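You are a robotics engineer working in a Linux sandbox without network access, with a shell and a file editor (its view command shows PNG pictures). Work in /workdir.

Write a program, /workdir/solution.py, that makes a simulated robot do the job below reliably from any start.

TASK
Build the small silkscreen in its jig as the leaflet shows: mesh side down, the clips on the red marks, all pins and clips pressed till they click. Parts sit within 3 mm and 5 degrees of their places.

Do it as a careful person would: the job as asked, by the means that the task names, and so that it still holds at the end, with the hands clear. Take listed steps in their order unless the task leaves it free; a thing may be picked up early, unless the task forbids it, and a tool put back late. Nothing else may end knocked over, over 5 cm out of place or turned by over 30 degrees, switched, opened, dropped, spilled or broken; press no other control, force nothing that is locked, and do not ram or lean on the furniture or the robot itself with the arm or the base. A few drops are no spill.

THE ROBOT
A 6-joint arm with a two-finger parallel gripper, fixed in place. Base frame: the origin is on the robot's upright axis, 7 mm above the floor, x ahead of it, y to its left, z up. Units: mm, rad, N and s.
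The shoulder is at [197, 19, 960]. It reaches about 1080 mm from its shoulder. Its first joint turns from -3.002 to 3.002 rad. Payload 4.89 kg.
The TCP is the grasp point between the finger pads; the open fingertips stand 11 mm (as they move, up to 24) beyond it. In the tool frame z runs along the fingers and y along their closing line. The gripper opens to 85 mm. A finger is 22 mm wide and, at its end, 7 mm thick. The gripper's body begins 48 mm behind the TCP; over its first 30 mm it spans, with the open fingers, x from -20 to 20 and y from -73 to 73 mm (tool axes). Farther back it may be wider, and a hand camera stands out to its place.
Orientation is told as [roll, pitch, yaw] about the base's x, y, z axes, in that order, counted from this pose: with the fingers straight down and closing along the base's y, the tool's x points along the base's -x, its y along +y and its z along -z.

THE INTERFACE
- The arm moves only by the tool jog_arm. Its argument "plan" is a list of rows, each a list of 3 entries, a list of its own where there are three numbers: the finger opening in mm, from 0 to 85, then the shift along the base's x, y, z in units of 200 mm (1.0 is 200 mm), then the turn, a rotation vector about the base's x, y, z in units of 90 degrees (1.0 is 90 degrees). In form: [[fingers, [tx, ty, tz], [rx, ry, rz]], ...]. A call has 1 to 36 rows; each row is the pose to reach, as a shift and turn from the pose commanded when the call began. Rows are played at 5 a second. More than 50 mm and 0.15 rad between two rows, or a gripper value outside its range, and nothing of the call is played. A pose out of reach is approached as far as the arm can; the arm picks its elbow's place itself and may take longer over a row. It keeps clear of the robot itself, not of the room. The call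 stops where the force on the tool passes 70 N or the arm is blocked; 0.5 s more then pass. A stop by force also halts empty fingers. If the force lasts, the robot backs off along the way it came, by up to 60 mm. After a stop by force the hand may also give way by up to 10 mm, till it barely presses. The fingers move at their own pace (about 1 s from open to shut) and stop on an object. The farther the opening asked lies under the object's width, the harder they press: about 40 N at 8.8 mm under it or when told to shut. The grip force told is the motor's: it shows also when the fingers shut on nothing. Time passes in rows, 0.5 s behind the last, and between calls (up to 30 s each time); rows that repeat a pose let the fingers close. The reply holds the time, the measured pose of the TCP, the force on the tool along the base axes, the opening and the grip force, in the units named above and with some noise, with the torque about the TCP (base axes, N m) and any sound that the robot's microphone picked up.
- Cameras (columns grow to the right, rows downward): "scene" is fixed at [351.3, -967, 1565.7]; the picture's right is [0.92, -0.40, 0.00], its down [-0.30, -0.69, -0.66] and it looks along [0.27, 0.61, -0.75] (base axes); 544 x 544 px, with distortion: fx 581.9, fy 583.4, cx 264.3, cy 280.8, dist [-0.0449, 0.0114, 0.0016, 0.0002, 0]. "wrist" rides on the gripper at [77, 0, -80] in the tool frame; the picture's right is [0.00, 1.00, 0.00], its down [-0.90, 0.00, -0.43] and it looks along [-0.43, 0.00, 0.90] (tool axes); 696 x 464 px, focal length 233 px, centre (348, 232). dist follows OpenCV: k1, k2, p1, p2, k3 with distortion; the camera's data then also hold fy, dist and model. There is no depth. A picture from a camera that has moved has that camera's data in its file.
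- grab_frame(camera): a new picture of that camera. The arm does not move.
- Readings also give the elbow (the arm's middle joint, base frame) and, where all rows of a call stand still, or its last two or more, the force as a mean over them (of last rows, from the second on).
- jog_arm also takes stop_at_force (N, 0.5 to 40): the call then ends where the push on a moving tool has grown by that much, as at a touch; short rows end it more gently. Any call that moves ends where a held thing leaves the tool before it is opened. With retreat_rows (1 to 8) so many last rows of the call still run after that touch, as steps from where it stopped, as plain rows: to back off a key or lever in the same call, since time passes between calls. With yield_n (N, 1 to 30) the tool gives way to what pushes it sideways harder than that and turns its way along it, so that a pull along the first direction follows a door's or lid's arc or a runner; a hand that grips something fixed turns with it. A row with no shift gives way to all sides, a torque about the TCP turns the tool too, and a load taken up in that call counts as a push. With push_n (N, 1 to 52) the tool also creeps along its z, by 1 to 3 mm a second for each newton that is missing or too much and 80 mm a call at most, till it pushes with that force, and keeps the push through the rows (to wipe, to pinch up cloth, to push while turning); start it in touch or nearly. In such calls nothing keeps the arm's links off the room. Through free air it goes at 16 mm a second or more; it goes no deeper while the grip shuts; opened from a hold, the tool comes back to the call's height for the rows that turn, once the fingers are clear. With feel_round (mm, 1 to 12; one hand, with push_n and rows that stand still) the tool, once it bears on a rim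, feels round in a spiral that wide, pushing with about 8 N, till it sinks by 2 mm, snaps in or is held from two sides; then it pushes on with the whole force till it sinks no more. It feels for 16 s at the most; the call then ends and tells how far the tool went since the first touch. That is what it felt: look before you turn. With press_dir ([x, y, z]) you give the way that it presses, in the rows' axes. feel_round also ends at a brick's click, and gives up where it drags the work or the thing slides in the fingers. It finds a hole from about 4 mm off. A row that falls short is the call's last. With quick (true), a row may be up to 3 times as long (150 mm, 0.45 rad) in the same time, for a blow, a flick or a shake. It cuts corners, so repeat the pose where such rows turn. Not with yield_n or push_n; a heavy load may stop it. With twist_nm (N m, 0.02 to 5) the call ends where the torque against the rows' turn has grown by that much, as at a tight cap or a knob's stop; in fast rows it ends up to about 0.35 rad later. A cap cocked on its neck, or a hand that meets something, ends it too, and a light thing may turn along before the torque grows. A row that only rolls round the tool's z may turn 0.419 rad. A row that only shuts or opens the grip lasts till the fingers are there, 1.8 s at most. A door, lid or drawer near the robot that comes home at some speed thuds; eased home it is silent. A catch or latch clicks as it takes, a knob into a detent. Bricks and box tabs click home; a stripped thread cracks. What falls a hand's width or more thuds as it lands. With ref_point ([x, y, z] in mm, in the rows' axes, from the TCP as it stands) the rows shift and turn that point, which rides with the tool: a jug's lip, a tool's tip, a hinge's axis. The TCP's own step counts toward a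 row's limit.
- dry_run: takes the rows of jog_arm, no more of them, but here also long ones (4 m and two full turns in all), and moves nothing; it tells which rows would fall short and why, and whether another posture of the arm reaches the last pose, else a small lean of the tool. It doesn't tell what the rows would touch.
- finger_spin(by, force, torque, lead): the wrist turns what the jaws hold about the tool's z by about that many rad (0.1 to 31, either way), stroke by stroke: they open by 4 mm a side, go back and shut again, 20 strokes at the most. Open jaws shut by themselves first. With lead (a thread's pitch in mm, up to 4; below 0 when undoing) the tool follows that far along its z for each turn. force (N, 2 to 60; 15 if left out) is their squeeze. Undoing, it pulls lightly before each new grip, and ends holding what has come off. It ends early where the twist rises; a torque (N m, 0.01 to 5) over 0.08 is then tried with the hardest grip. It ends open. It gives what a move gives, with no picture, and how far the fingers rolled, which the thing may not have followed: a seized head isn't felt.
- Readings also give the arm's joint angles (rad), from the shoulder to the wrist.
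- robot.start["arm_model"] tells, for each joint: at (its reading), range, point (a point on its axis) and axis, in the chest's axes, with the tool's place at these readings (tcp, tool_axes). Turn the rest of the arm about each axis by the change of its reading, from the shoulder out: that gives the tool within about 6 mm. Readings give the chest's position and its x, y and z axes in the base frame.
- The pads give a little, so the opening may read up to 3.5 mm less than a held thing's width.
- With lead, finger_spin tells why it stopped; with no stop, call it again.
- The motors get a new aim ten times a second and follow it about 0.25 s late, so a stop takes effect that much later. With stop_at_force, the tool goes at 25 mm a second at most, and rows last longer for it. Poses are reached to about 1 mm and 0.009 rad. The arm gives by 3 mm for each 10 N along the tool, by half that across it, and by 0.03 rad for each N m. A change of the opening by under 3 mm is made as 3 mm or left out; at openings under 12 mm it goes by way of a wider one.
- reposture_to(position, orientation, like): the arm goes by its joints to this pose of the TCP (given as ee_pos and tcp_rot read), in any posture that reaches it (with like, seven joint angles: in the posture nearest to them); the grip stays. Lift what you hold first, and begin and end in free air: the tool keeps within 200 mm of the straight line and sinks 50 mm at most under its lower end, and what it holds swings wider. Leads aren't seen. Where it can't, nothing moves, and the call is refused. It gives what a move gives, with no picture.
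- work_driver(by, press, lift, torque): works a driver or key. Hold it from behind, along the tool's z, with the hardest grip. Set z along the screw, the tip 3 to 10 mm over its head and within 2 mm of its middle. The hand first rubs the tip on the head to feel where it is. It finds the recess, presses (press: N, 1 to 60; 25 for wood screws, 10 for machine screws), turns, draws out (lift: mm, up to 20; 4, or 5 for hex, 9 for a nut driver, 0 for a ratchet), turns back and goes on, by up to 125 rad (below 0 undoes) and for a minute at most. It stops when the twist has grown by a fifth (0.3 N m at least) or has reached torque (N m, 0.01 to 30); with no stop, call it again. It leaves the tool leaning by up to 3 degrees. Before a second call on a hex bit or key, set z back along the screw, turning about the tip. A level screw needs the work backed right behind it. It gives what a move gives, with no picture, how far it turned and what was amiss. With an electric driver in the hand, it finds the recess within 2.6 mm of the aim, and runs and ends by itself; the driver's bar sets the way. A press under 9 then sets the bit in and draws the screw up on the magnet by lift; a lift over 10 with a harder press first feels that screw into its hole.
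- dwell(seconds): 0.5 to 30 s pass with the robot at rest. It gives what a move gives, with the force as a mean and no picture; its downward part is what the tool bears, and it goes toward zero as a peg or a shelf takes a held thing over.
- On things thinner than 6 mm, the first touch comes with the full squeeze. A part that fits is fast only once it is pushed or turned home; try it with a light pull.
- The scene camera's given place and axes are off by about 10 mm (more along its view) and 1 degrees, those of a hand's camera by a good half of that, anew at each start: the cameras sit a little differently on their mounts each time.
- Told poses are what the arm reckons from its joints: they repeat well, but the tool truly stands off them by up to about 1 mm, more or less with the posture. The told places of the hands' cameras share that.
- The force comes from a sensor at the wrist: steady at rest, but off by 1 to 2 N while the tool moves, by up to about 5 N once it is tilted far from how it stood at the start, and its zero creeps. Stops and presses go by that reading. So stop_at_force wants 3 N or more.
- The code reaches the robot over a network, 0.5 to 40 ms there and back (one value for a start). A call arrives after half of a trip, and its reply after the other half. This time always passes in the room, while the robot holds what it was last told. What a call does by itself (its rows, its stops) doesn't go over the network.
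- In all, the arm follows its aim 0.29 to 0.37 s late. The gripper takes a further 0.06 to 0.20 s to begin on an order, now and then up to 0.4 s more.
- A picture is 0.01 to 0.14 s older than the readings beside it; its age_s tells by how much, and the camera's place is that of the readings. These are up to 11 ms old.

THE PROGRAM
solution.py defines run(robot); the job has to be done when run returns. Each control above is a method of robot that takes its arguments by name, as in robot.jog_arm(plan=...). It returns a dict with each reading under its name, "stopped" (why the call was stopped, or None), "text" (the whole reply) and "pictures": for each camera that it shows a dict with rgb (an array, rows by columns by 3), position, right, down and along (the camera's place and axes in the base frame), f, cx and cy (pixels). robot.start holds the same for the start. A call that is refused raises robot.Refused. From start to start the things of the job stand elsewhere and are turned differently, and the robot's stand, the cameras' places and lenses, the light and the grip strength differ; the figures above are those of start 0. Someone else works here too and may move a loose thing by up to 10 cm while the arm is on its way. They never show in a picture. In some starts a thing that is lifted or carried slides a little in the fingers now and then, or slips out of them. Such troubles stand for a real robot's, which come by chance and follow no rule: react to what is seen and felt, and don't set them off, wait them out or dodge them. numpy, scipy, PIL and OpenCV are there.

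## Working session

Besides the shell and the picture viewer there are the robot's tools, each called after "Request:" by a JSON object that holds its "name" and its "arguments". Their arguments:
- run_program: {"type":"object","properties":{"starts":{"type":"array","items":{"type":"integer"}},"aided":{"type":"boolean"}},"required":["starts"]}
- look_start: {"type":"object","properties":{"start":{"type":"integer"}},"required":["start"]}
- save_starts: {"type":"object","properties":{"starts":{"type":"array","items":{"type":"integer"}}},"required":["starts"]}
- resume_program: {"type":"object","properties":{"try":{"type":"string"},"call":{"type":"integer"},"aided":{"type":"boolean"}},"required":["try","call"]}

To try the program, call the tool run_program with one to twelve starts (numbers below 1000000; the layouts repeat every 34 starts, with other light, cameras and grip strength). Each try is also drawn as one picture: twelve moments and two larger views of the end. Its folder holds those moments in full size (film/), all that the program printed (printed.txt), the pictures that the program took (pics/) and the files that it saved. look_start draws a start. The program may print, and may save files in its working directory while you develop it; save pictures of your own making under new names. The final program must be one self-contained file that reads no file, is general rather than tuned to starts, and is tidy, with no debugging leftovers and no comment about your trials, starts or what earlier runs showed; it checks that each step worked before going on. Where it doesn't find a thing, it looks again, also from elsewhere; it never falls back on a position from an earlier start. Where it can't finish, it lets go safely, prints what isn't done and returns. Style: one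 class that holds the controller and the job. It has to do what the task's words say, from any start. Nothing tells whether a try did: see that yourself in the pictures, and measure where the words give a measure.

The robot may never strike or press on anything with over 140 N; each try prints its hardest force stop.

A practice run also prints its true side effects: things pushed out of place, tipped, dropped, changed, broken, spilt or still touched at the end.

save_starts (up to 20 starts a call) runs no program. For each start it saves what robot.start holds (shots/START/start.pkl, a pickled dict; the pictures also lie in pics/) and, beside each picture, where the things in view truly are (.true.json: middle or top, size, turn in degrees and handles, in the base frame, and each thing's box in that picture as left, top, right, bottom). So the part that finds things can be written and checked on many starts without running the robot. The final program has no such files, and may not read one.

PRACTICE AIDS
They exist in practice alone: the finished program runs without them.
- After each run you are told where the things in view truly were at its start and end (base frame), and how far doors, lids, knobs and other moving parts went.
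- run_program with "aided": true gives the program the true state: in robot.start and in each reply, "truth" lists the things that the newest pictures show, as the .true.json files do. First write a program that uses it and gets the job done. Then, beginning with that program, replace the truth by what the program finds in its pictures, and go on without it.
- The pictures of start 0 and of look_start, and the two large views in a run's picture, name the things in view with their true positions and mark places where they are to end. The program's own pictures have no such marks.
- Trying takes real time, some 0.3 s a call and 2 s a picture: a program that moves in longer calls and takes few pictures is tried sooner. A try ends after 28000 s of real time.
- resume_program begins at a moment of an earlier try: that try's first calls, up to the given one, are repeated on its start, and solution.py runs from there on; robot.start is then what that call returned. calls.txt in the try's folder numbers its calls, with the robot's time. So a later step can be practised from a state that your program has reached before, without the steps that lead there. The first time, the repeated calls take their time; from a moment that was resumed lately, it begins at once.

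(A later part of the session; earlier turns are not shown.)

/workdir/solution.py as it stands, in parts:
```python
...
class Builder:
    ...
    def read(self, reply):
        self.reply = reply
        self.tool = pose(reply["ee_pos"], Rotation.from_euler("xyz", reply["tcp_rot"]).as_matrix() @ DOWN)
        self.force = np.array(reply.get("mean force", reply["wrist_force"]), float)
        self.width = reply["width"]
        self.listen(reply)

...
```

```bash
cd /workdir && sed -n 1340,1630p solution.py; find runs -type f | wc -l; ls src dev | tr '\n' ' '; ls runs/050_start188
```

```text
                x, y, _ = apply(inverse(self.jig.pose), spot)
                others = self.guesses(item.kind, plan_area(views, (x, y), (140, 140)), True)
                best = max([item] + others, key=lambda other: other.merit - norm(other.pose[:3, 3] - spot) / 1500)
                settle(best, views, bulk(self.things()), self.board, 3)
                item.pose, item.merit, item.askew = best.pose, best.merit, best.askew
            if item.merit < max(LIKELY[item.kind], CONFIRMED[item.kind] * 0.9 ** self.setbacks):
                break
            self.loose.append(item)
            if norm(item.pose[:3, 3] - spot) < 15:
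                if item.kind == "pin":
                    tilt = np.arccos(item.pose[2, 2])
                    tilt = next((usual for usual in PIN_TILTS[:2] if abs(tilt - usual) < 0.14), tilt)
                    item.pose = unrolled(item.pose, tilt)
                if item.askew:
                    item.pose = unsunk(item, self.obstacles(item))
                return
        self.doubted.append(spot)
        raise RuntimeError(f"a {item.kind} isn't where it was")

    def take(self, item, grasp):
        """Picks a part up after a last look at it."""
        self.travel(backed(item.pose @ grasp.tool, HOVER), grasp.opening)
        view, blockers = self.snap(), bulk(self.things(item))
        fit(item, [view], (1.0, 1.0, 0.2, 0.003, 0.003, 0.02), (3, 2, 1.5), blockers)
        if support(item, [view], blockers) < 0.8 * LIKELY[item.kind]:
            raise RuntimeError(f"a {item.kind} was moved")
        tool = item.pose @ grasp.tool
        self.go(backed(tool, 22))
        self.go(tool, step=6.0, stop_at_force=6)
        short = self.tool[2, 3] - tool[2, 3]
        if short > 2.0:
            raise RuntimeError(f"the fingers met something beside a {item.kind}")
        grip, nominal = inverse(self.tool) @ item.pose, inverse(grasp.tool)
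        self.set_fingers(0.0)
        if self.width < 3.0 or (grasp.exact and abs(self.width - grasp.width) > 2.5):
            self.set_fingers(grasp.opening)
            raise RuntimeError(f"the fingers missed a {item.kind}")
        self.grip = nudged(nominal, difference(grip, nominal) * (1, 0, 1, 0, 1, 0))
        self.held, item.grasp, item.source = item, grasp, self.aim
        self.forget(item)
        self.go(shifted(self.aim, 26 * Z))
        self.check_hold()

    def holding(self):
        return self.held is not None and self.width > 3.0

    def check_hold(self):
        if not self.holding():
            raise RuntimeError(f"a {self.held.kind} slipped out")
        if self.held.grasp.exact and abs(self.width - self.held.grasp.width) > 2.5:
            raise RuntimeError(f"a {self.held.kind} has turned in the fingers")

    def follow_slide(self):
        """Looks whether the held part has slid in the fingers.

        A small part's slide shows only across the line of sight, and its turn only if it is a pin's and large.
        """
        view, kind, tries = self.snap(), self.held.kind, []
        held, line = self.tool @ self.grip, self.tool[:3, 1]
        across = unit(np.cross(line, held[:3, 3] - view.camera[:3, 3]))
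        spread = (2.0, 0.3, 0.1 if kind in SMALL else 2.0, 0.01, 0.04 if kind == "clip" else 0.1, 0.01)
        for slide, turn in [(0, 0), (4, 0), (8, 0)] + [(2, s * 0.2) for s in SIGNS if kind != "clip"]:
            other = thing(kind, nudged(held, np.r_[-slide * Z, turn * line]))
            fit(other, [view], spread, (7, 5, 4, 3, 2, 1.5, 1.5), axes=np.c_[across, line, np.cross(across, line)])
            slid = difference(other.pose, held)
            tries.append((support(other, [view]) + 0.08 - 0.015 * norm(slid[:3]), slid))
        sure, slid = max(tries, key=lambda entry: entry[0])
        shift, turn = slid[:3], slid[3:] @ line
        if kind in SMALL:
            way = -Z if abs(across[2]) > 0.6 else across
            shift, turn = way * (shift @ across) / (way @ across), turn * (kind == "pin" and abs(turn) > 0.24)
        shift = shift - line * (shift @ line)
        if sure > SURE[kind] and shift[2] < 1 and (norm(shift) > 1.6 or abs(turn) > 0.02):
            self.grip = inverse(self.tool) @ nudged(held, np.r_[shift, turn * line])

    def let_go(self, opening):
        """Opens the fingers, rising as much as the lower one would sink, and draws back."""
        self.held, self.opening = None, opening
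        self.play([shifted(self.aim, int((opening - self.width) / 2 * abs(self.aim[2, 1])) * Z)] * 3)
        self.go(backed(self.aim, HOVER))

    def rake(self, item):
        """Pushes or drags a part that can't be taken to where there is more room."""
        stroke = self.best_stroke(item)
        if not stroke:
            raise RuntimeError(f"a {item.kind} can't be reached")
        self.travel(shifted(stroke.start, HOVER * Z), 0.0)
        self.set_fingers(0.0)
        touched = not self.go(shifted(stroke.start, -4 * stroke.drags * Z), step=3.0, stop_at_force=4)
        if touched == stroke.drags:
            self.go(shifted(self.aim, -1.5 * stroke.drags * Z))
            self.go(shifted(self.aim, stroke.way), step=3.0, stop_at_force=20 if stroke.drags else 6)
        gone = (self.tool[:3, 3] - stroke.start[:3, 3]) * (1, 1, 0)
        item.pose = shifted(item.pose, (0.3 if stroke.drags else 0.8) * gone)
        self.go(shifted(self.aim, HOVER * Z - 0.1 * stroke.way))

    def lower(self, goal, offset):
        """Lowers the held part gently to its goal, a pin giving way to its hole; tells how far short it stopped."""
        tool = shifted(goal.pose, offset - goal.lift * Z) @ inverse(self.grip)
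        self.go(shifted(tool, 15 * Z))
        if self.held.kind == "pin" and goal.slot is not None:
            self.go(shifted(tool, 8 * Z), step=2.0, stop_at_force=6)
            for force in (8, 14, 20):
                if 1.5 < self.tool[2, 3] - tool[2, 3] < (10.0 if force == 8 else ENTERED["pin"]):
                    deeper = shifted(self.aim, (tool[2, 3] - 1 - self.aim[2, 3]) * Z)
                    self.go(deeper, step=1.0, stop_at_force=force, yield_n=1.5)
        else:
            self.go(shifted(tool, -Z), step=3.0, stop_at_force=4 if goal.slot is None else 8)
        return self.tool[2, 3] - tool[2, 3]

    def put(self, way):
        """Brings the held part to its goal, trying close beside where it doesn't enter, and lets go."""
        item, goal = self.held, way.goal
        self.travel(shifted(goal.pose, 24 * Z) @ inverse(self.grip))
        self.check_hold()
        if item.grasp.exact:
            self.follow_slide()
        along = unit((goal.pose @ inverse(self.grip))[:3, 1 if item.kind == "clip" else 0] * (1, 1, 0))
        step = 2.2 if item.kind == "pin" else 1.1
        for ahead, aside in SEEKING:
            short = self.lower(goal, step * (ahead * along + aside * np.cross(Z, along)))
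            self.check_hold()
            if short < ENTERED[item.kind] or goal.slot is None:
                item.pose = self.tool @ self.grip
                return self.let_go(way.release)
            self.go(shifted(self.aim, 8 * Z))
        raise RuntimeError(f"a {item.kind} didn't go in")

    def fingertips_on(self, point):
        """A tool pose with the shut fingertips on a point, leaning outward only as far as the reach asks for."""
        obstacles, now = self.obstacles(), lean_and_yaw(self.aim)[1]
        tools = [tool_pose(point, heading(self.jig.pose) + turn) for turn in np.arange(4) * np.pi / 2]
        tools += [tool_pose(point, np.arctan2(point[1], point[0] - 60), lean * outward(point)) @ pose(-8 * X)
                  for lean in (0.1, 0.2, 0.3)]
        tools = [tool @ pose((PAD_GIVE - fingertip(0)) * Z) for tool in tools]
        return min(tools, key=lambda tool: self.strain(shifted(tool, 6 * Z), 0.0, obstacles)[0]
                   + abs(lean_and_yaw(tool)[1] - now) / 4 + 20 * norm(tool[:2, 2]))

    def press(self, point, force, draw=0.0):
        """Presses on a point, harder step by step and shifting it only by draw, till it clicks or bears the force.

        Tells how high over the point the fingertips first touched something.
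        """
        tool = self.fingertips_on(point)
        self.travel(shifted(tool, 22 * Z), 0.0)
        self.set_fingers(0.0)
        idle, clicks = self.force, self.clicks
        self.go(shifted(tool, -4 * Z), step=4.0, stop_at_force=4)
        height = self.tool[2, 3] - tool[2, 3]
        for _ in range(14):
            load, off = self.force - idle, apply(self.tool - tool, fingertip(0) * Z) - draw
            if self.clicks > clicks or load[2] > force or off[2] < -3:
                break
            push = -np.clip(min(force - load[2], 9 + load[2]) / 3, 2, 6) * (Z + SAG * unit(point * (1, 1, 0)))
            self.go(shifted(self.aim, push + (0.1 * load - 0.7 * off) * (1, 1, 0)), step=2.0)
        self.go(shifted(tool, 22 * Z), step=15.0)
        return height

    def seated(self, item):
        """Measures a bar or the panel in the jig; true if it lies flat in its place."""
        place = min(twins(item.kind, self.jig.pose @ PLACES[item.kind][item.slot]),
                    key=lambda twin: norm(rotvec(twin @ inverse(item.pose))))
        views, blockers, half = self.close_ups(item), bulk(self.things(item)), SHAPES[item.kind].boxes[0, 4]
        corners = [(s * half[0], t * half[1] * (item.kind == "panel"), 10) for s, t in CORNERS]
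        tries = [thing(item.kind, shifted(place, lift * Z)) for lift in (0, 5, 10)]
        for other in tries:
            fit(other, views, (2, 2, 4, 0.06, 0.06, 0.03), (7, 5, 4, 3, 2, 1.5), blockers)
            other.merit = support(other, views, blockers)
        best = max(tries, key=lambda other: other.merit)
        off = apply(best.pose, corners) - apply(place, corners)
        highest = np.array(corners)[off[:, 2] > off[:, 2].max() - 2].mean(axis=0)
        flat = best.merit > 0.4 and abs(off[:, 2]).max() < 2.0 and abs(off[:, :2]).max() < 3.0
        item.pose = nudged(place, difference(best.pose, place) * (1, 1, 0, 0, 0, 1)) if flat else best.pose
        item.high = apply(best.pose, highest * (0.85, 0.92, 2))
        return flat

    def click(self, item, clicks):
        """Presses a pin or a clip till it has clicked, or a pin is felt to be home already."""
        if item.kind == "pin":
            for force in (55, 60):
                if self.clicks == clicks and abs(self.press(apply(item.pose, HEAD_HEIGHT * Z), force)) < 1.5:
                    return True
        else:
            inward = -np.sign(PLACES["clip"][item.slot][1, 3]) * self.jig.pose[:3, 1]
            for offset, draw, force in ((3, 0.9, 50), (10, 2.0, 55), (-4, -0.3, 60)):
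                if self.clicks == clicks:
                    self.press(apply(item.pose, CLIP_HEIGHT * Z) + offset * inward, force, draw * inward)
        return self.clicks > clicks

    def secure(self, item, clicks):
        """Makes sure of a part that has been put in its place: by its click, or by a look and a nudge."""
        self.built.append(item)
        done = False
        try:
            done = self.click(item, clicks) if item.kind in SMALL else self.seated(item)
            if not done and item.kind not in SMALL:
                self.press(item.high, 10)
                done = self.seated(item)
        finally:
            if not done:
                self.built.pop()
        if not done:
            raise RuntimeError(f"a {item.kind} doesn't sit in its place")
        self.setbacks = 0
        if item.kind == "pin" and not self.vacancies("pin"):
            for bar in self.built[:4]:
                self.seated(bar)

    def add(self, kind):
        """Brings one part of a kind to its place, or at least to a spot from where it can get there."""
        items, clicks = [item for item in self.loose if item.kind == kind], self.clicks
        if not items:
            raise RuntimeError(f"a {kind} wasn't found")
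        for item in sorted(items, key=lambda item: (item.slot is None, -item.merit)):
            if item.slot is None:
                self.inspect(item)
                item.slot = self.slot_under(item)
            if item.slot is not None:
                self.forget(item)
                item.pose = self.place_of(kind, item.slot)
                return self.secure(item, clicks)
            way = self.choose(item)
            if way.cost < np.inf:
                break
        else:
            self.setbacks += 1
            return self.rake(item)
        self.take(item, way.grasp)
        self.put(way)
        item.slot, item.askew = way.goal.slot, False
        if item.slot is None:
            item.pose = shifted(way.goal.pose, -way.goal.lift * Z)
            item.merit, item.fetched = 1.0, item.fetched + 1
            return self.loose.append(item)
        if kind in SMALL:
            item.pose = self.place_of(kind, item.slot)
        return self.secure(item, clicks)

    # ---- The job ----

    def back_off(self):
        """Lifts the hand clear, and lays back what it still holds."""
        self.go(shifted(self.aim, 30 * Z), stop_at_force=20)
        if self.holding():
            self.travel(shifted(self.held.source, 30 * Z))
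            self.go(self.held.source, step=4.0, stop_at_force=5)
            self.let_go(self.held.grasp.opening)
        self.held = None

    def stand_clear(self):
        """Sets down what the hand may still hold, and leaves the hand open well over the bench."""
        if self.holding():
            self.go(shifted(self.aim, (self.bench() - self.aim[2, 3]) * Z), step=5.0, stop_at_force=4)
            self.let_go(self.width + 10)
        self.opening = 85.0
        self.go(shifted(self.aim, 100 * Z - 30 * unit(self.aim[:3, 3] * (1, 1, 0))), stop_at_force=20)

    def undone(self):
        """The kinds of the parts that aren't built in yet, in the leaflet's order."""
        return [kind for kind in PLACES for _ in self.vacancies(kind)]

    def build(self):
        """Adds part after part; after a setback it backs off and looks again."""
        trouble = None
        for _ in range(MOST_STEPS):
            if not self.undone() or self.setbacks > MOST_SETBACKS:
                break
            try:
                if trouble:
                    self.back_off()
                if self.board is None:
                    self.first_look()
                elif trouble:
                    self.look_again()
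                trouble = None
                self.add(self.undone()[0])
            except (RuntimeError, ValueError, self.robot.Refused) as error:
                trouble, self.setbacks = error, self.setbacks + 1
        self.stand_clear()
        if self.undone():
            print(f"Not done: {', '.join(self.undone())} still to be fitted ({trouble or 'no progress'}).")
        else:
            print("The silkscreen is built.")


def run(robot):
    Builder(robot).build()
7480
dev: ba.py base.py ds.py ed.py jig0.pkl jigs.pkl lg.sh lib.py log.py meas.py meas2.py mk.sh mont.py pins.pkl sum.py t1.py t10.py t11.py t12.py t13.py t14.py t15.py t16.py t17.py t18.py t19.py t2.py t20.py t21.py t22.py t23.py t24.py t25.py t26.py t27.py t28.py t29.py t3.py t30.py t31.py t32.py t33.py t34.py t35.py t36.py t37.py t4.py t5.py t6.py t7.py t8.py t9.py v1.py vv.py worlds.pkl x1.py x10.py x2.py x3.py x4.py x5.py x6.py x7.py x8.py x9.py  src: a_head.py b_shapes.py c_arm.py d_vision.py e_detect.py f_grasp.py k_motion.py l_look.py m_find.py n_job.py o_job.py 
```

```bash
cd /workdir && cp solution.py final_050.py && md5sum solution.py final_050.py && python -c "import ast;ast.parse(open('solution.py').read())" && grep -n -E "truth|open\(|pickle|log\(\"|DEV|imwrite|save" solution.py; ls runs | sed 's/.*start//' | sort -n | uniq | tail -5; ls shots | sort -n | tail -3
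```

```text
4723cab19e9ee20a8a0294a2a46f6f02  solution.py
4723cab19e9ee20a8a0294a2a46f6f02  final_050.py
313
318
321
333
334
336
337
338
```

Request:
{"name": "run_program", "arguments": {"starts": [340,341,342,343,344,345,346,347,348,349,350,351]}}

```text
start 340: the program ran to its end; ended at 815 s after 457 calls; force stops 0; side effects: none; picture: runs/051_start340/film.png
truly, at the start (base frame, mm): long frame bar middle [687.0, -241.0, 743.0], turned -1.0 degrees; short frame bar middle [470.0, -180.0, 743.0], turned -83.0 degrees; long frame bar middle [541.0, -200.0, 743.0], turned 96.0 degrees; short frame bar middle [724.0, -95.0, 743.0], turned -162.0 degrees; yellow mesh panel middle [739.0, -644.0, 743.0], turned -86.0 degrees; corner pin middle [493.0, -485.0, 740.0], turned 90.0 degrees; corner pin middle [490.0, -292.0, 741.0], turned 164.0 degrees; corner pin middle [634.0, -189.0, 740.0], turned -22.0 degrees; corner pin middle [558.0, -518.0, 740.0], turned 99.0 degrees; red frame clip middle [509.0, -599.0, 741.0], turned -42.0 degrees; red frame clip middle [578.0, -451.0, 741.0], turned -140.0 degrees; red frame clip middle [541.0, -676.0, 741.0], turned 50.0 degrees; red frame clip middle [621.0, -587.0, 741.0], turned -82.0 degrees; brass thumb nut middle [537.0, 126.0, 741.0], turned -85.0 degrees
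truly, at the end (base frame, mm): long frame bar middle [763.0, -389.0, 752.0], turned -85.0 degrees; short frame bar middle [687.0, -301.0, 752.0], turned 5.0 degrees; long frame bar middle [625.0, -400.0, 752.0], turned 95.0 degrees; short frame bar middle [701.0, -488.0, 752.0], turned -176.0 degrees; yellow mesh panel middle [693.0, -394.0, 752.0], turned -85.0 degrees; corner pin middle [633.0, -494.0, 759.0], turned -122.0 degrees; corner pin middle [755.0, -296.0, 759.0], turned 101.0 degrees; corner pin middle [770.0, -483.0, 759.0], turned 95.0 degrees; corner pin middle [618.0, -306.0, 759.0], turned 137.0 degrees; red frame clip middle [755.0, -349.0, 758.0], turned 95.0 degrees; red frame clip middle [625.0, -360.0, 758.0], turned 95.0 degrees; red frame clip middle [631.0, -439.0, 758.0], turned -85.0 degrees; red frame clip middle [762.0, -429.0, 758.0], turned -85.0 degrees; silkscreen leaflet middle [927.0, -388.0, 866.0], turned -84.0 degrees; framed glass middle [752.0, 66.0, 739.0], turned 5.0 degrees
The silkscreen is built.

start 341: the program ran to its end; ended at 743 s after 427 calls; force stops 0; side effects: none; picture: runs/051_start341/film.png
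truly, at the start (base frame, mm): long frame bar middle [343.0, 587.0, 749.0], turned 81.0 degrees; short frame bar middle [283.0, 359.0, 749.0], turned 179.0 degrees; long frame bar middle [514.0, 694.0, 749.0], turned -176.0 degrees; short frame bar middle [234.0, 479.0, 749.0], turned 88.0 degrees; yellow mesh panel middle [721.0, 597.0, 749.0], turned 87.0 degrees; corner pin middle [701.0, 428.0, 746.0], turned -120.0 degrees; corner pin middle [748.0, 421.0, 747.0], turned -123.0 degrees; corner pin middle [323.0, 441.0, 746.0], turned 69.0 degrees; corner pin middle [603.0, 382.0, 747.0], turned -147.0 degrees; red frame clip middle [825.0, 434.0, 747.0], turned -22.0 degrees; red frame clip middle [827.0, 649.0, 747.0], turned 22.0 degrees; red frame clip middle [646.0, 440.0, 747.0], turned 136.0 degrees; red frame clip middle [409.0, 368.0, 747.0], turned -164.0 degrees
truly, at the end (base frame, mm): long frame bar middle [513.0, 514.0, 758.0], turned 3.0 degrees; short frame bar middle [604.0, 588.0, 758.0], turned 93.0 degrees; long frame bar middle [508.0, 652.0, 758.0], turned -178.0 degrees; short frame bar middle [416.0, 579.0, 758.0], turned 92.0 degrees; yellow mesh panel middle [510.0, 584.0, 758.0], turned 3.0 degrees; corner pin middle [414.0, 648.0, 765.0], turned 134.0 degrees; corner pin middle [602.0, 656.0, 765.0], turned 144.0 degrees; corner pin middle [420.0, 510.0, 765.0], turned 123.0 degrees; corner pin middle [607.0, 519.0, 765.0], turned -37.0 degrees; red frame clip middle [547.0, 651.0, 764.0], turned 2.0 degrees; red frame clip middle [467.0, 648.0, 764.0], turned 2.0 degrees; red frame clip middle [473.0, 517.0, 764.0], turned -178.0 degrees; red frame clip middle [553.0, 520.0, 764.0], turned -178.0 degrees; silkscreen leaflet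 middle [571.0, 839.0, 872.0], turned 5.0 degrees
The silkscreen is built.

start 342: the program ran to its end; ended at 850 s after 489 calls; force stops 1, the hardest at 70 N; side effects: none; picture: runs/051_start342/film.png
truly, at the start (base frame, mm): long frame bar middle [599.0, -405.0, 740.0], turned -8.0 degrees; short frame bar middle [452.0, -283.0, 740.0], turned 73.0 degrees; long frame bar middle [613.0, -332.0, 740.0], turned 2.0 degrees; short frame bar middle [391.0, -317.0, 740.0], turned -95.0 degrees; yellow mesh panel middle [588.0, -799.0, 740.0], turned -9.0 degrees; corner pin middle [422.0, -656.0, 738.0], turned -2.0 degrees; corner pin middle [477.0, -603.0, 737.0], turned 20.0 degrees; corner pin middle [609.0, -438.0, 737.0], turned 89.0 degrees; corner pin middle [438.0, -700.0, 737.0], turned -167.0 degrees; red frame clip middle [462.0, -753.0, 738.0], turned -43.0 degrees; red frame clip middle [481.0, -465.0, 738.0], turned 125.0 degrees; red frame clip middle [362.0, -700.0, 738.0], turned -9.0 degrees; red frame clip middle [386.0, -836.0, 738.0], turned -164.0 degrees
truly, at the end (base frame, mm): long frame bar middle [662.0, -581.0, 749.0], turned -95.0 degrees; short frame bar middle [602.0, -480.0, 749.0], turned -5.0 degrees; long frame bar middle [525.0, -568.0, 749.0], turned -95.0 degrees; short frame bar middle [585.0, -668.0, 749.0], turned -5.0 degrees; yellow mesh panel middle [593.0, -574.0, 749.0], turned -95.0 degrees; corner pin middle [671.0, -487.0, 756.0], turned 48.0 degrees; corner pin middle [516.0, -661.0, 756.0], turned -141.0 degrees; corner pin middle [653.0, -674.0, 756.0], turned 91.0 degrees; corner pin middle [533.0, -474.0, 756.0], turned 136.0 degrees; red frame clip middle [662.0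, -540.0, 755.0], turned -96.0 degrees; red frame clip middle [654.0, -620.0, 755.0], turned -96.0 degrees; red frame clip middle [524.0, -608.0, 755.0], turned 84.0 degrees; red frame clip middle [531.0, -528.0, 755.0], turned 85.0 degrees; silkscreen leaflet middle [850.0, -674.0, 863.0], turned -86.0 degrees
The silkscreen is built.

start 343: the program ran to its end; ended at 658 s after 380 calls; force stops 0; side effects: none; picture: runs/051_start343/film.png
truly, at the start (base frame, mm): long frame bar middle [673.0, -376.0, 757.0], turned 10.0 degrees; short frame bar middle [389.0, -322.0, 757.0], turned -103.0 degrees; long frame bar middle [714.0, -289.0, 757.0], turned -164.0 degrees; short frame bar middle [460.0, -357.0, 757.0], turned -95.0 degrees; yellow mesh panel middle [654.0, -779.0, 757.0], turned -92.0 degrees; corner pin middle [385.0, -445.0, 754.0], turned 49.0 degrees; corner pin middle [479.0, -803.0, 755.0], turned 133.0 degrees; corner pin middle [388.0, -676.0, 754.0], turned -177.0 degrees; corner pin middle [527.0, -299.0, 754.0], turned 77.0 degrees; red frame clip middle [397.0, -566.0, 755.0], turned 12.0 degrees; red frame clip middle [431.0, -828.0, 755.0], turned -21.0 degrees; red frame clip middle [508.0, -699.0, 755.0], turned 45.0 degrees; red frame clip middle [556.0, -790.0, 755.0], turned -2.0 degrees
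truly, at the end (base frame, mm): long frame bar middle [541.0, -559.0, 766.0], turned -88.0 degrees; short frame bar middle [608.0, -463.0, 766.0], turned -179.0 degrees; long frame bar middle [679.0, -555.0, 766.0], turned 91.0 degrees; short frame bar middle [613.0, -651.0, 766.0], turned -179.0 degrees; yellow mesh panel middle [610.0, -557.0, 766.0], turned -89.0 degrees; corner pin middle [677.0, -461.0, 772.0], turned 47.0 degrees; corner pin middle [682.0, -649.0, 772.0], turned -157.0 degrees; corner pin middle [539.0, -465.0, 772.0], turned 134.0 degrees; corner pin middle [544.0, -653.0, 772.0], turned -137.0 degrees; red frame clip middle [676.0, -595.0, 772.0], turned -88.0 degrees; red frame clip middle [674.0, -515.0, 772.0], turned -88.0 degrees; red frame clip middle [545.0, -598.0, 772.0], turned -88.0 degrees; red frame clip middle [543.0, -518.0, 772.0], turned -89.0 degrees; silkscreen leaflet middle [850.0, -657.0, 880.0], turned -92.0 degrees; framed glass middle [694.0, -100.0, 753.0], turned 2.0 degrees
The silkscreen is built.

start 344: the program ran to its end; ended at 873 s after 506 calls; force stops 0; side effects: none; picture: runs/051_start344/film.png
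truly, at the start (base frame, mm): long frame bar middle [617.0, -370.0, 741.0], turned 7.0 degrees; short frame bar middle [413.0, -337.0, 741.0], turned -82.0 degrees; long frame bar middle [628.0, -310.0, 741.0], turned 5.0 degrees; short frame bar middle [463.0, -300.0, 741.0], turned -76.0 degrees; yellow mesh panel middle [690.0, -747.0, 742.0], turned 3.0 degrees; corner pin middle [489.0, -648.0, 738.0], turned -156.0 degrees; corner pin middle [637.0, -221.0, 739.0], turned 101.0 degrees; corner pin middle [544.0, -595.0, 743.0], turned 157.0 degrees; corner pin middle [390.0, -491.0, 738.0], turned -146.0 degrees; red frame clip middle [440.0, -676.0, 739.0], turned 79.0 degrees; red frame clip middle [549.0, -750.0, 739.0], turned 143.0 degrees; red frame clip middle [500.0, -695.0, 739.0], turned 145.0 degrees; red frame clip middle [562.0, -858.0, 739.0], turned -86.0 degrees
truly, at the end (base frame, mm): long frame bar middle [706.0, -511.0, 751.0], turned -85.0 degrees; short frame bar middle [646.0, -611.0, 750.0], turned 5.0 degrees; long frame bar middle [569.0, -523.0, 751.0], turned -85.0 degrees; short frame bar middle [629.0, -423.0, 750.0], turned 5.0 degrees; yellow mesh panel middle [637.0, -517.0, 751.0], turned 95.0 degrees; corner pin middle [561.0, -429.0, 757.0], turned 135.0 degrees; corner pin middle [577.0, -616.0, 757.0], turned -122.0 degrees; corner pin middle [698.0, -417.0, 757.0], turned 43.0 degrees; corner pin middle [715.0, -604.0, 757.0], turned -174.0 degrees; red frame clip middle [699.0, -472.0, 756.0], turned 95.0 degrees; red frame clip middle [568.0, -483.0, 756.0], turned 95.0 degrees; red frame clip middle [575.0, -562.0, 756.0], turned 95.0 degrees; red frame clip middle [706.0, -551.0, 756.0], turned -85.0 degrees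; silkscreen leaflet middle [894.0, -442.0, 864.0], turned -91.0 degrees; worn rubber middle [682.0, -905.0, 736.0], turned 5.0 degrees
The silkscreen is built.

start 345: the program ran to its end; ended at 666 s after 380 calls; force stops 0; side effects: none; picture: runs/051_start345/film.png
truly, at the start (base frame, mm): long frame bar middle [227.0, 584.0, 749.0], turned -81.0 degrees; short frame bar middle [150.0, 408.0, 749.0], turned -14.0 degrees; long frame bar middle [95.0, 578.0, 749.0], turned -84.0 degrees; short frame bar middle [152.0, 597.0, 749.0], turned -87.0 degrees; yellow mesh panel middle [593.0, 648.0, 749.0], turned 99.0 degrees; corner pin middle [298.0, 493.0, 746.0], turned 14.0 degrees; corner pin middle [648.0, 511.0, 746.0], turned -33.0 degrees; corner pin middle [514.0, 420.0, 746.0], turned -1.0 degrees; corner pin middle [452.0, 408.0, 746.0], turned 148.0 degrees; red frame clip middle [545.0, 492.0, 747.0], turned 176.0 degrees; red frame clip middle [280.0, 401.0, 747.0], turned -156.0 degrees; red frame clip middle [711.0, 609.0, 747.0], turned -118.0 degrees; red frame clip middle [609.0, 426.0, 747.0], turned -89.0 degrees
truly, at the end (base frame, mm): long frame bar middle [407.0, 548.0, 758.0], turned -173.0 degrees; short frame bar middle [306.0, 606.0, 758.0], turned -83.0 degrees; long frame bar middle [391.0, 685.0, 758.0], turned -173.0 degrees; short frame bar middle [492.0, 628.0, 758.0], turned -83.0 degrees; yellow mesh panel middle [398.0, 616.0, 758.0], turned -173.0 degrees; corner pin middle [297.0, 674.0, 764.0], turned 148.0 degrees; corner pin middle [501.0, 560.0, 765.0], turned -38.0 degrees; corner pin middle [314.0, 537.0, 764.0], turned -132.0 degrees; corner pin middle [484.0, 696.0,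 764.0], turned -82.0 degrees; red frame clip middle [351.0, 677.0, 764.0], turned -173.0 degrees; red frame clip middle [366.0, 547.0, 764.0], turned -173.0 degrees; red frame clip middle [446.0, 556.0, 764.0], turned -174.0 degrees; red frame clip middle [430.0, 686.0, 764.0], turned -173.0 degrees; silkscreen leaflet middle [480.0, 862.0, 872.0], turned 13.0 degrees
The silkscreen is built.

start 346: the program ran to its end; ended at 699 s after 399 calls; force stops 0; side effects: none; picture: runs/051_start346/film.png
truly, at the start (base frame, mm): long frame bar middle [189.0, 569.0, 752.0], turned -92.0 degrees; short frame bar middle [365.0, 348.0, 752.0], turned -169.0 degrees; long frame bar middle [248.0, 576.0, 752.0], turned 91.0 degrees; short frame bar middle [248.0, 409.0, 752.0], turned -3.0 degrees; yellow mesh panel middle [700.0, 611.0, 753.0], turned 75.0 degrees; corner pin middle [598.0, 649.0, 749.0], turned 29.0 degrees; corner pin middle [632.0, 424.0, 750.0], turned 157.0 degrees; corner pin middle [307.0, 695.0, 749.0], turned 112.0 degrees; corner pin middle [296.0, 464.0, 749.0], turned -36.0 degrees; red frame clip middle [777.0, 461.0, 750.0], turned -155.0 degrees; red frame clip middle [316.0, 591.0, 750.0], turned 154.0 degrees; red frame clip middle [700.0, 393.0, 750.0], turned 141.0 degrees; red frame clip middle [571.0, 358.0, 750.0], turned 133.0 degrees
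truly, at the end (base frame, mm): long frame bar middle [463.0, 641.0, 762.0], turned -179.0 degrees; short frame bar middle [558.0, 574.0, 761.0], turned -89.0 degrees; long frame bar middle [465.0, 503.0, 762.0], turned 1.0 degrees; short frame bar middle [370.0, 571.0, 761.0], turned -89.0 degrees; yellow mesh panel middle [464.0, 572.0, 762.0], turned 1.0 degrees; corner pin middle [559.0, 505.0, 768.0], turned -107.0 degrees; corner pin middle [369.0, 640.0, 768.0], turned 142.0 degrees; corner pin middle [371.0, 502.0, 768.0], turned -134.0 degrees; corner pin middle [557.0, 643.0, 768.0], turned -95.0 degrees; red frame clip middle [423.0, 637.0, 767.0], turned -179.0 degrees; red frame clip middle [424.0, 506.0, 767.0], turned -179.0 degrees; red frame clip middle [503.0, 638.0, 767.0], turned -179.0 degrees; red frame clip middle [504.0, 507.0, 767.0], turned 1.0 degrees; silkscreen leaflet middle [423.0, 860.0, 875.0], turned 6.0 degrees; worn rubber middle [856.0, 589.0, 747.0], turned 91.0 degrees
The silkscreen is built.

start 347: the program ran to its end; ended at 965 s after 535 calls; force stops 1, the hardest at 70 N; side effects: none; picture: runs/051_start347/film.png
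truly, at the start (base frame, mm): long frame bar middle [613.0, 206.0, 744.0], turned 176.0 degrees; short frame bar middle [545.0, 350.0, 744.0], turned -69.0 degrees; long frame bar middle [768.0, 269.0, 744.0], turned 7.0 degrees; short frame bar middle [826.0, 342.0, 744.0], turned 172.0 degrees; yellow mesh panel middle [760.0, -148.0, 744.0], turned 3.0 degrees; corner pin middle [642.0, 174.0, 749.0], turned 164.0 degrees; corner pin middle [617.0, 56.0, 742.0], turned -114.0 degrees; corner pin middle [857.0, -37.0, 742.0], turned -4.0 degrees; corner pin middle [550.0, 143.0, 741.0], turned -133.0 degrees; red frame clip middle [635.0, -235.0, 742.0], turned -75.0 degrees; red frame clip middle [550.0, -113.0, 742.0], turned 20.0 degrees; red frame clip middle [529.0, 56.0, 742.0], turned 33.0 degrees; red frame clip middle [786.0, -273.0, 742.0], turned -3.0 degrees
truly, at the end (base frame, mm): long frame bar middle [815.0, 48.0, 753.0], turned 88.0 degrees; short frame bar middle [744.0, -44.0, 753.0], turned 178.0 degrees; long frame bar middle [677.0, 52.0, 753.0], turned -92.0 degrees; short frame bar middle [749.0, 144.0, 753.0], turned 178.0 degrees; yellow mesh panel middle [746.0, 49.0, 753.0], turned -92.0 degrees; corner pin middle [813.0, -46.0, 760.0], turned 31.0 degrees; corner pin middle [674.0, -42.0, 760.0], turned -129.0 degrees; corner pin middle [680.0, 146.0, 760.0], turned 49.0 degrees; corner pin middle [818.0, 142.0, 760.0], turned 39.0 degrees; red frame clip middle [681.0, 91.0, 759.0], turned 88.0 degrees; red frame clip middle [813.0, 87.0, 759.0], turned 88.0 degrees; red frame clip middle [810.0, 7.0, 759.0], turned -92.0 degrees; red frame clip middle [679.0, 12.0, 759.0], turned 88.0 degrees; silkscreen leaflet middle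 [1031.0, -19.0, 867.0], turned -88.0 degrees; worn rubber middle [745.0, -341.0, 739.0], turned -2.0 degrees
The silkscreen is built.

start 348: the program ran to its end; ended at 784 s after 433 calls; force stops 0; side effects: none; picture: runs/051_start348/film.png
truly, at the start (base frame, mm): long frame bar middle [714.0, -173.0, 742.0], turned 16.0 degrees; short frame bar middle [453.0, -278.0, 742.0], turned 85.0 degrees; long frame bar middle [697.0, -241.0, 742.0], turned 4.0 degrees; short frame bar middle [547.0, -256.0, 742.0], turned -73.0 degrees; yellow mesh panel middle [687.0, -674.0, 742.0], turned 4.0 degrees; corner pin middle [529.0, -689.0, 739.0], turned -72.0 degrees; corner pin middle [488.0, -535.0, 740.0], turned 152.0 degrees; corner pin middle [582.0, -550.0, 743.0], turned 162.0 degrees; corner pin middle [554.0, -498.0, 739.0], turned 37.0 degrees; red frame clip middle [509.0, -743.0, 740.0], turned 15.0 degrees; red frame clip middle [612.0, -778.0, 740.0], turned -103.0 degrees; red frame clip middle [490.0, -631.0, 740.0], turned -105.0 degrees; red frame clip middle [632.0, -333.0, 740.0], turned 145.0 degrees
truly, at the end (base frame, mm): long frame bar middle [750.0, -471.0, 751.0], turned -87.0 degrees; short frame bar middle [676.0, -381.0, 751.0], turned 3.0 degrees; long frame bar middle [612.0, -478.0, 751.0], turned -87.0 degrees; short frame bar middle [687.0, -569.0, 751.0], turned 3.0 degrees; yellow mesh panel middle [681.0, -474.0, 751.0], turned -87.0 degrees; corner pin middle [618.0, -572.0, 758.0], turned 169.0 degrees; corner pin middle [755.0, -565.0, 758.0], turned 138.0 degrees; corner pin middle [607.0, -385.0, 758.0], turned 166.0 degrees; corner pin middle [745.0, -377.0, 758.0], turned 44.0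 degrees; red frame clip middle [618.0, -518.0, 757.0], turned 93.0 degrees; red frame clip middle [749.0, -510.0, 757.0], turned -87.0 degrees; red frame clip middle [613.0, -438.0, 757.0], turned -87.0 degrees; red frame clip middle [744.0, -431.0, 757.0], turned -87.0 degrees; silkscreen leaflet middle [971.0, -443.0, 865.0], turned -77.0 degrees
The silkscreen is built.

start 349: the program ran to its end; ended at 737 s after 444 calls; force stops 0; side effects: none; picture: runs/051_start349/film.png
truly, at the start (base frame, mm): long frame bar middle [674.0, -381.0, 750.0], turned 8.0 degrees; short frame bar middle [470.0, -319.0, 750.0], turned -89.0 degrees; long frame bar middle [723.0, -280.0, 750.0], turned 168.0 degrees; short frame bar middle [536.0, -332.0, 750.0], turned -90.0 degrees; yellow mesh panel middle [691.0, -738.0, 750.0], turned -179.0 degrees; corner pin middle [504.0, -728.0, 747.0], turned -39.0 degrees; corner pin middle [419.0, -320.0, 748.0], turned -155.0 degrees; corner pin middle [517.0, -532.0, 748.0], turned 21.0 degrees; corner pin middle [434.0, -688.0, 747.0], turned -162.0 degrees; red frame clip middle [428.0, -516.0, 748.0], turned -74.0 degrees; red frame clip middle [555.0, -730.0, 748.0], turned 157.0 degrees; red frame clip middle [458.0, -848.0, 748.0], turned -139.0 degrees; red frame clip middle [529.0, -620.0, 748.0], turned 4.0 degrees; brass thumb nut middle [558.0, -16.0, 748.0], turned -92.0 degrees; green pilot lens middle [632.0, 12.0, 766.0], turned -92.0 degrees; brass thumb nut middle [561.0, 40.0, 748.0], turned -92.0 degrees
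truly, at the end (base frame, mm): long frame bar middle [584.0, -549.0, 759.0], turned -92.0 degrees; short frame bar middle [649.0, -646.0, 759.0], turned -2.0 degrees; long frame bar middle [722.0, -555.0, 759.0], turned 88.0 degrees; short frame bar middle [657.0, -458.0, 759.0], turned 178.0 degrees; yellow mesh panel middle [653.0, -552.0, 759.0], turned -92.0 degrees; corner pin middle [587.0, -455.0, 766.0], turned 133.0 degrees; corner pin middle [580.0, -643.0, 766.0], turned -128.0 degrees; corner pin middle [718.0, -649.0, 766.0], turned -71.0 degrees; corner pin middle [725.0, -461.0, 766.0], turned 44.0 degrees; red frame clip middle [717.0, -594.0, 765.0], turned -92.0 degrees; red frame clip middle [586.0, -589.0, 765.0], turned 88.0 degrees; red frame clip middle [720.0, -514.0, 765.0], turned -92.0 degrees; red frame clip middle [589.0, -509.0, 765.0], turned -92.0 degrees; silkscreen leaflet middle [934.0, -623.0, 873.0], turned -99.0 degrees
The silkscreen is built.

start 350: the program ran to its end; ended at 708 s after 399 calls; force stops 0; side effects: none; picture: runs/051_start350/film.png
truly, at the start (base frame, mm): long frame bar middle [709.0, -331.0, 744.0], turned 3.0 degrees; short frame bar middle [660.0, -185.0, 744.0], turned -171.0 degrees; long frame bar middle [689.0, -280.0, 744.0], turned 5.0 degrees; short frame bar middle [538.0, -293.0, 744.0], turned -96.0 degrees; yellow mesh panel middle [717.0, -714.0, 744.0], turned -14.0 degrees; corner pin middle [486.0, -537.0, 741.0], turned -165.0 degrees; corner pin middle [589.0, -247.0, 742.0], turned -91.0 degrees; corner pin middle [567.0, -743.0, 741.0], turned -68.0 degrees; corner pin middle [736.0, -231.0, 741.0], turned -47.0 degrees; red frame clip middle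 [490.0, -674.0, 741.0], turned 138.0 degrees; red frame clip middle [569.0, -641.0, 741.0], turned -14.0 degrees; red frame clip middle [579.0, -440.0, 741.0], turned -86.0 degrees; red frame clip middle [581.0, -519.0, 741.0], turned -34.0 degrees; green pilot lens middle [611.0, 60.0, 759.0], turned -85.0 degrees; brass thumb nut middle [541.0, 24.0, 741.0], turned -85.0 degrees; red fuse carrier middle [607.0, 100.0, 755.0], turned -85.0 degrees
truly, at the end (base frame, mm): long frame bar middle [631.0, -502.0, 753.0], turned -85.0 degrees; short frame bar middle [692.0, -403.0, 753.0], turned -175.0 degrees; long frame bar middle [768.0, -491.0, 753.0], turned 95.0 degrees; short frame bar middle [707.0, -591.0, 753.0], turned -176.0 degrees; yellow mesh panel middle [700.0, -496.0, 753.0], turned -85.0 degrees; corner pin middle [776.0, -585.0, 759.0], turned 115.0 degrees; corner pin middle [623.0, -409.0, 759.0], turned 140.0 degrees; corner pin middle [638.0, -596.0, 759.0], turned -131.0 degrees; corner pin middle [760.0, -398.0, 759.0], turned 50.0 degrees; red frame clip middle [638.0, -541.0, 758.0], turned 95.0 degrees; red frame clip middle [762.0, -451.0, 758.0], turned -85.0 degrees; red frame clip middle [631.0, -462.0, 758.0], turned 95.0 degrees; red frame clip middle [768.0, -530.0, 758.0], turned -85.0 degrees; silkscreen leaflet middle [953.0, -574.0, 866.0], turned -78.0 degrees
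The silkscreen is built.

start 351: the program ran to its end; ended at 686 s after 396 calls; force stops 0; side effects: none; picture: runs/051_start351/film.png
truly, at the start (base frame, mm): long frame bar middle [560.0, -506.0, 745.0], turned -6.0 degrees; short frame bar middle [312.0, -354.0, 745.0], turned 112.0 degrees; long frame bar middle [606.0, -429.0, 745.0], turned 169.0 degrees; short frame bar middle [418.0, -430.0, 745.0], turned -96.0 degrees; yellow mesh panel middle [515.0, -926.0, 745.0], turned 97.0 degrees; corner pin middle [610.0, -371.0, 742.0], turned -90.0 degrees; corner pin middle [316.0, -818.0, 743.0], turned -132.0 degrees; corner pin middle [326.0, -759.0, 742.0], turned 137.0 degrees; corner pin middle [459.0, -391.0, 742.0], turned 1.0 degrees; red frame clip middle [308.0, -692.0, 742.0], turned 129.0 degrees; red frame clip middle [311.0, -947.0, 742.0], turned 90.0 degrees; red frame clip middle [414.0, -625.0, 742.0], turned -152.0 degrees; red frame clip middle [412.0, -764.0, 742.0], turned -176.0 degrees; brass thumb nut middle [479.0, -128.0, 742.0], turned -96.0 degrees; brass thumb nut middle [485.0, -73.0, 742.0], turned -96.0 degrees; green pilot lens middle [554.0, -105.0, 761.0], turned -96.0 degrees
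truly, at the end (base frame, mm): long frame bar middle [603.0, -677.0, 754.0], turned -96.0 degrees; short frame bar middle [525.0, -763.0, 754.0], turned -6.0 degrees; long frame bar middle [466.0, -662.0, 754.0], turned 84.0 degrees; short frame bar middle [545.0, -576.0, 754.0], turned -6.0 degrees; yellow mesh panel middle [534.0, -669.0, 754.0], turned 84.0 degrees; corner pin middle [593.0, -770.0, 760.0], turned 92.0 degrees; corner pin middle [614.0, -583.0, 760.0], turned 44.0 degrees; corner pin middle [477.0, -568.0, 760.0], turned 112.0 degrees; corner pin middle [456.0, -755.0, 760.0], turned -135.0 degrees; red frame clip middle [604.0, -636.0, 760.0], turned 84.0 degrees; red frame clip middle [473.0, -622.0, 760.0], turned 84.0 degrees; red frame clip middle [595.0, -716.0, 760.0], turned 84.0 degrees; red frame clip middle [465.0, -701.0, 760.0], turned 84.0 degrees; silkscreen leaflet middle [778.0, -696.0, 868.0], turned -96.0 degrees; framed glass middle [679.0, -228.0, 741.0], turned -6.0 degrees
The silkscreen is built.
```

```bash
cd /workdir && ls runs/051_start340 runs/051_start340/film; head -c 900 runs/051_start340/calls.txt; echo; for d in runs/051_*; do echo $d left=$(grep -c -i "left the tool" $d/calls.txt) thud=$(grep -c -i thud $d/calls.txt) snap=$(grep -c -i -E "snap|click" $d/calls.txt) pics=$(grep -c grab_frame $d/calls.txt); done
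```

```text
runs/051_start340:
calls.txt
film
film.png
pics
printed.txt
solution.py

runs/051_start340/film:
00_0s.png
01_28s.png
02_70s.png
03_95s.png
04_144s.png
05_181s.png
06_257s.png
07_325s.png
08_449s.png
09_556s.png
10_737s.png
11_815s.png
1 6.4 s jog_arm
2 6.4 s grab_frame
3 12.0 s jog_arm
4 12.0 s grab_frame
5 15.5 s jog_arm
6 15.5 s grab_frame
7 21.1 s jog_arm
8 22.2 s jog_arm
9 22.2 s grab_frame
10 25.9 s jog_arm
11 25.9 s grab_frame
12 27.9 s jog_arm
13 29.0 s jog_arm
14 31.6 s jog_arm
15 32.9 s jog_arm
16 37.9 s jog_arm
17 39.0 s jog_arm
18 39.0 s grab_frame
19 41.0 s jog_arm
20 41.0 s grab_frame
21 42.7 s jog_arm
22 42.7 s grab_frame
23 44.5 s jog_arm
24 44.5 s grab_frame
25 46.4 s jog_arm
26 46.4 s grab_frame
27 48.2 s jog_arm
28 48.2 s grab_frame
29 49.9 s jog_arm
30 50.0 s grab_frame
31 51.9 s jog_arm
32 51.9 s grab_frame
33 53.8 s jog_arm
34 53.8 s grab_frame
35 55.4 s jog_arm
36 55.4 s grab_frame
37 57.1 s jog_arm
38 57.1 s grab_frame
39 70.2 s jog_arm
40 70.2 s grab_frame
41 75.2 s jog_arm
42 76.5 s jog_arm
43 76.5 s grab_frame
44 80.0 s jog_arm
45 80.0 s grab_frame
46 81.2 s jog_arm
47 83.0 s jog_arm
48 84.5 
runs/051_start340 left=0 thud=0 snap=0 pics=114
runs/051_start341 left=0 thud=0 snap=0 pics=106
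runs/051_start342 left=0 thud=0 snap=0 pics=118
runs/051_start343 left=0 thud=0 snap=0 pics=86
runs/051_start344 left=0 thud=0 snap=0 pics=134
runs/051_start345 left=0 thud=0 snap=0 pics=86
runs/051_start346 left=0 thud=0 snap=0 pics=91
runs/051_start347 left=0 thud=0 snap=0 pics=141
runs/051_start348 left=0 thud=0 snap=0 pics=98
runs/051_start349 left=0 thud=0 snap=0 pics=111
runs/051_start350 left=0 thud=0 snap=0 pics=90
runs/051_start351 left=0 thud=0 snap=0 pics=89
```

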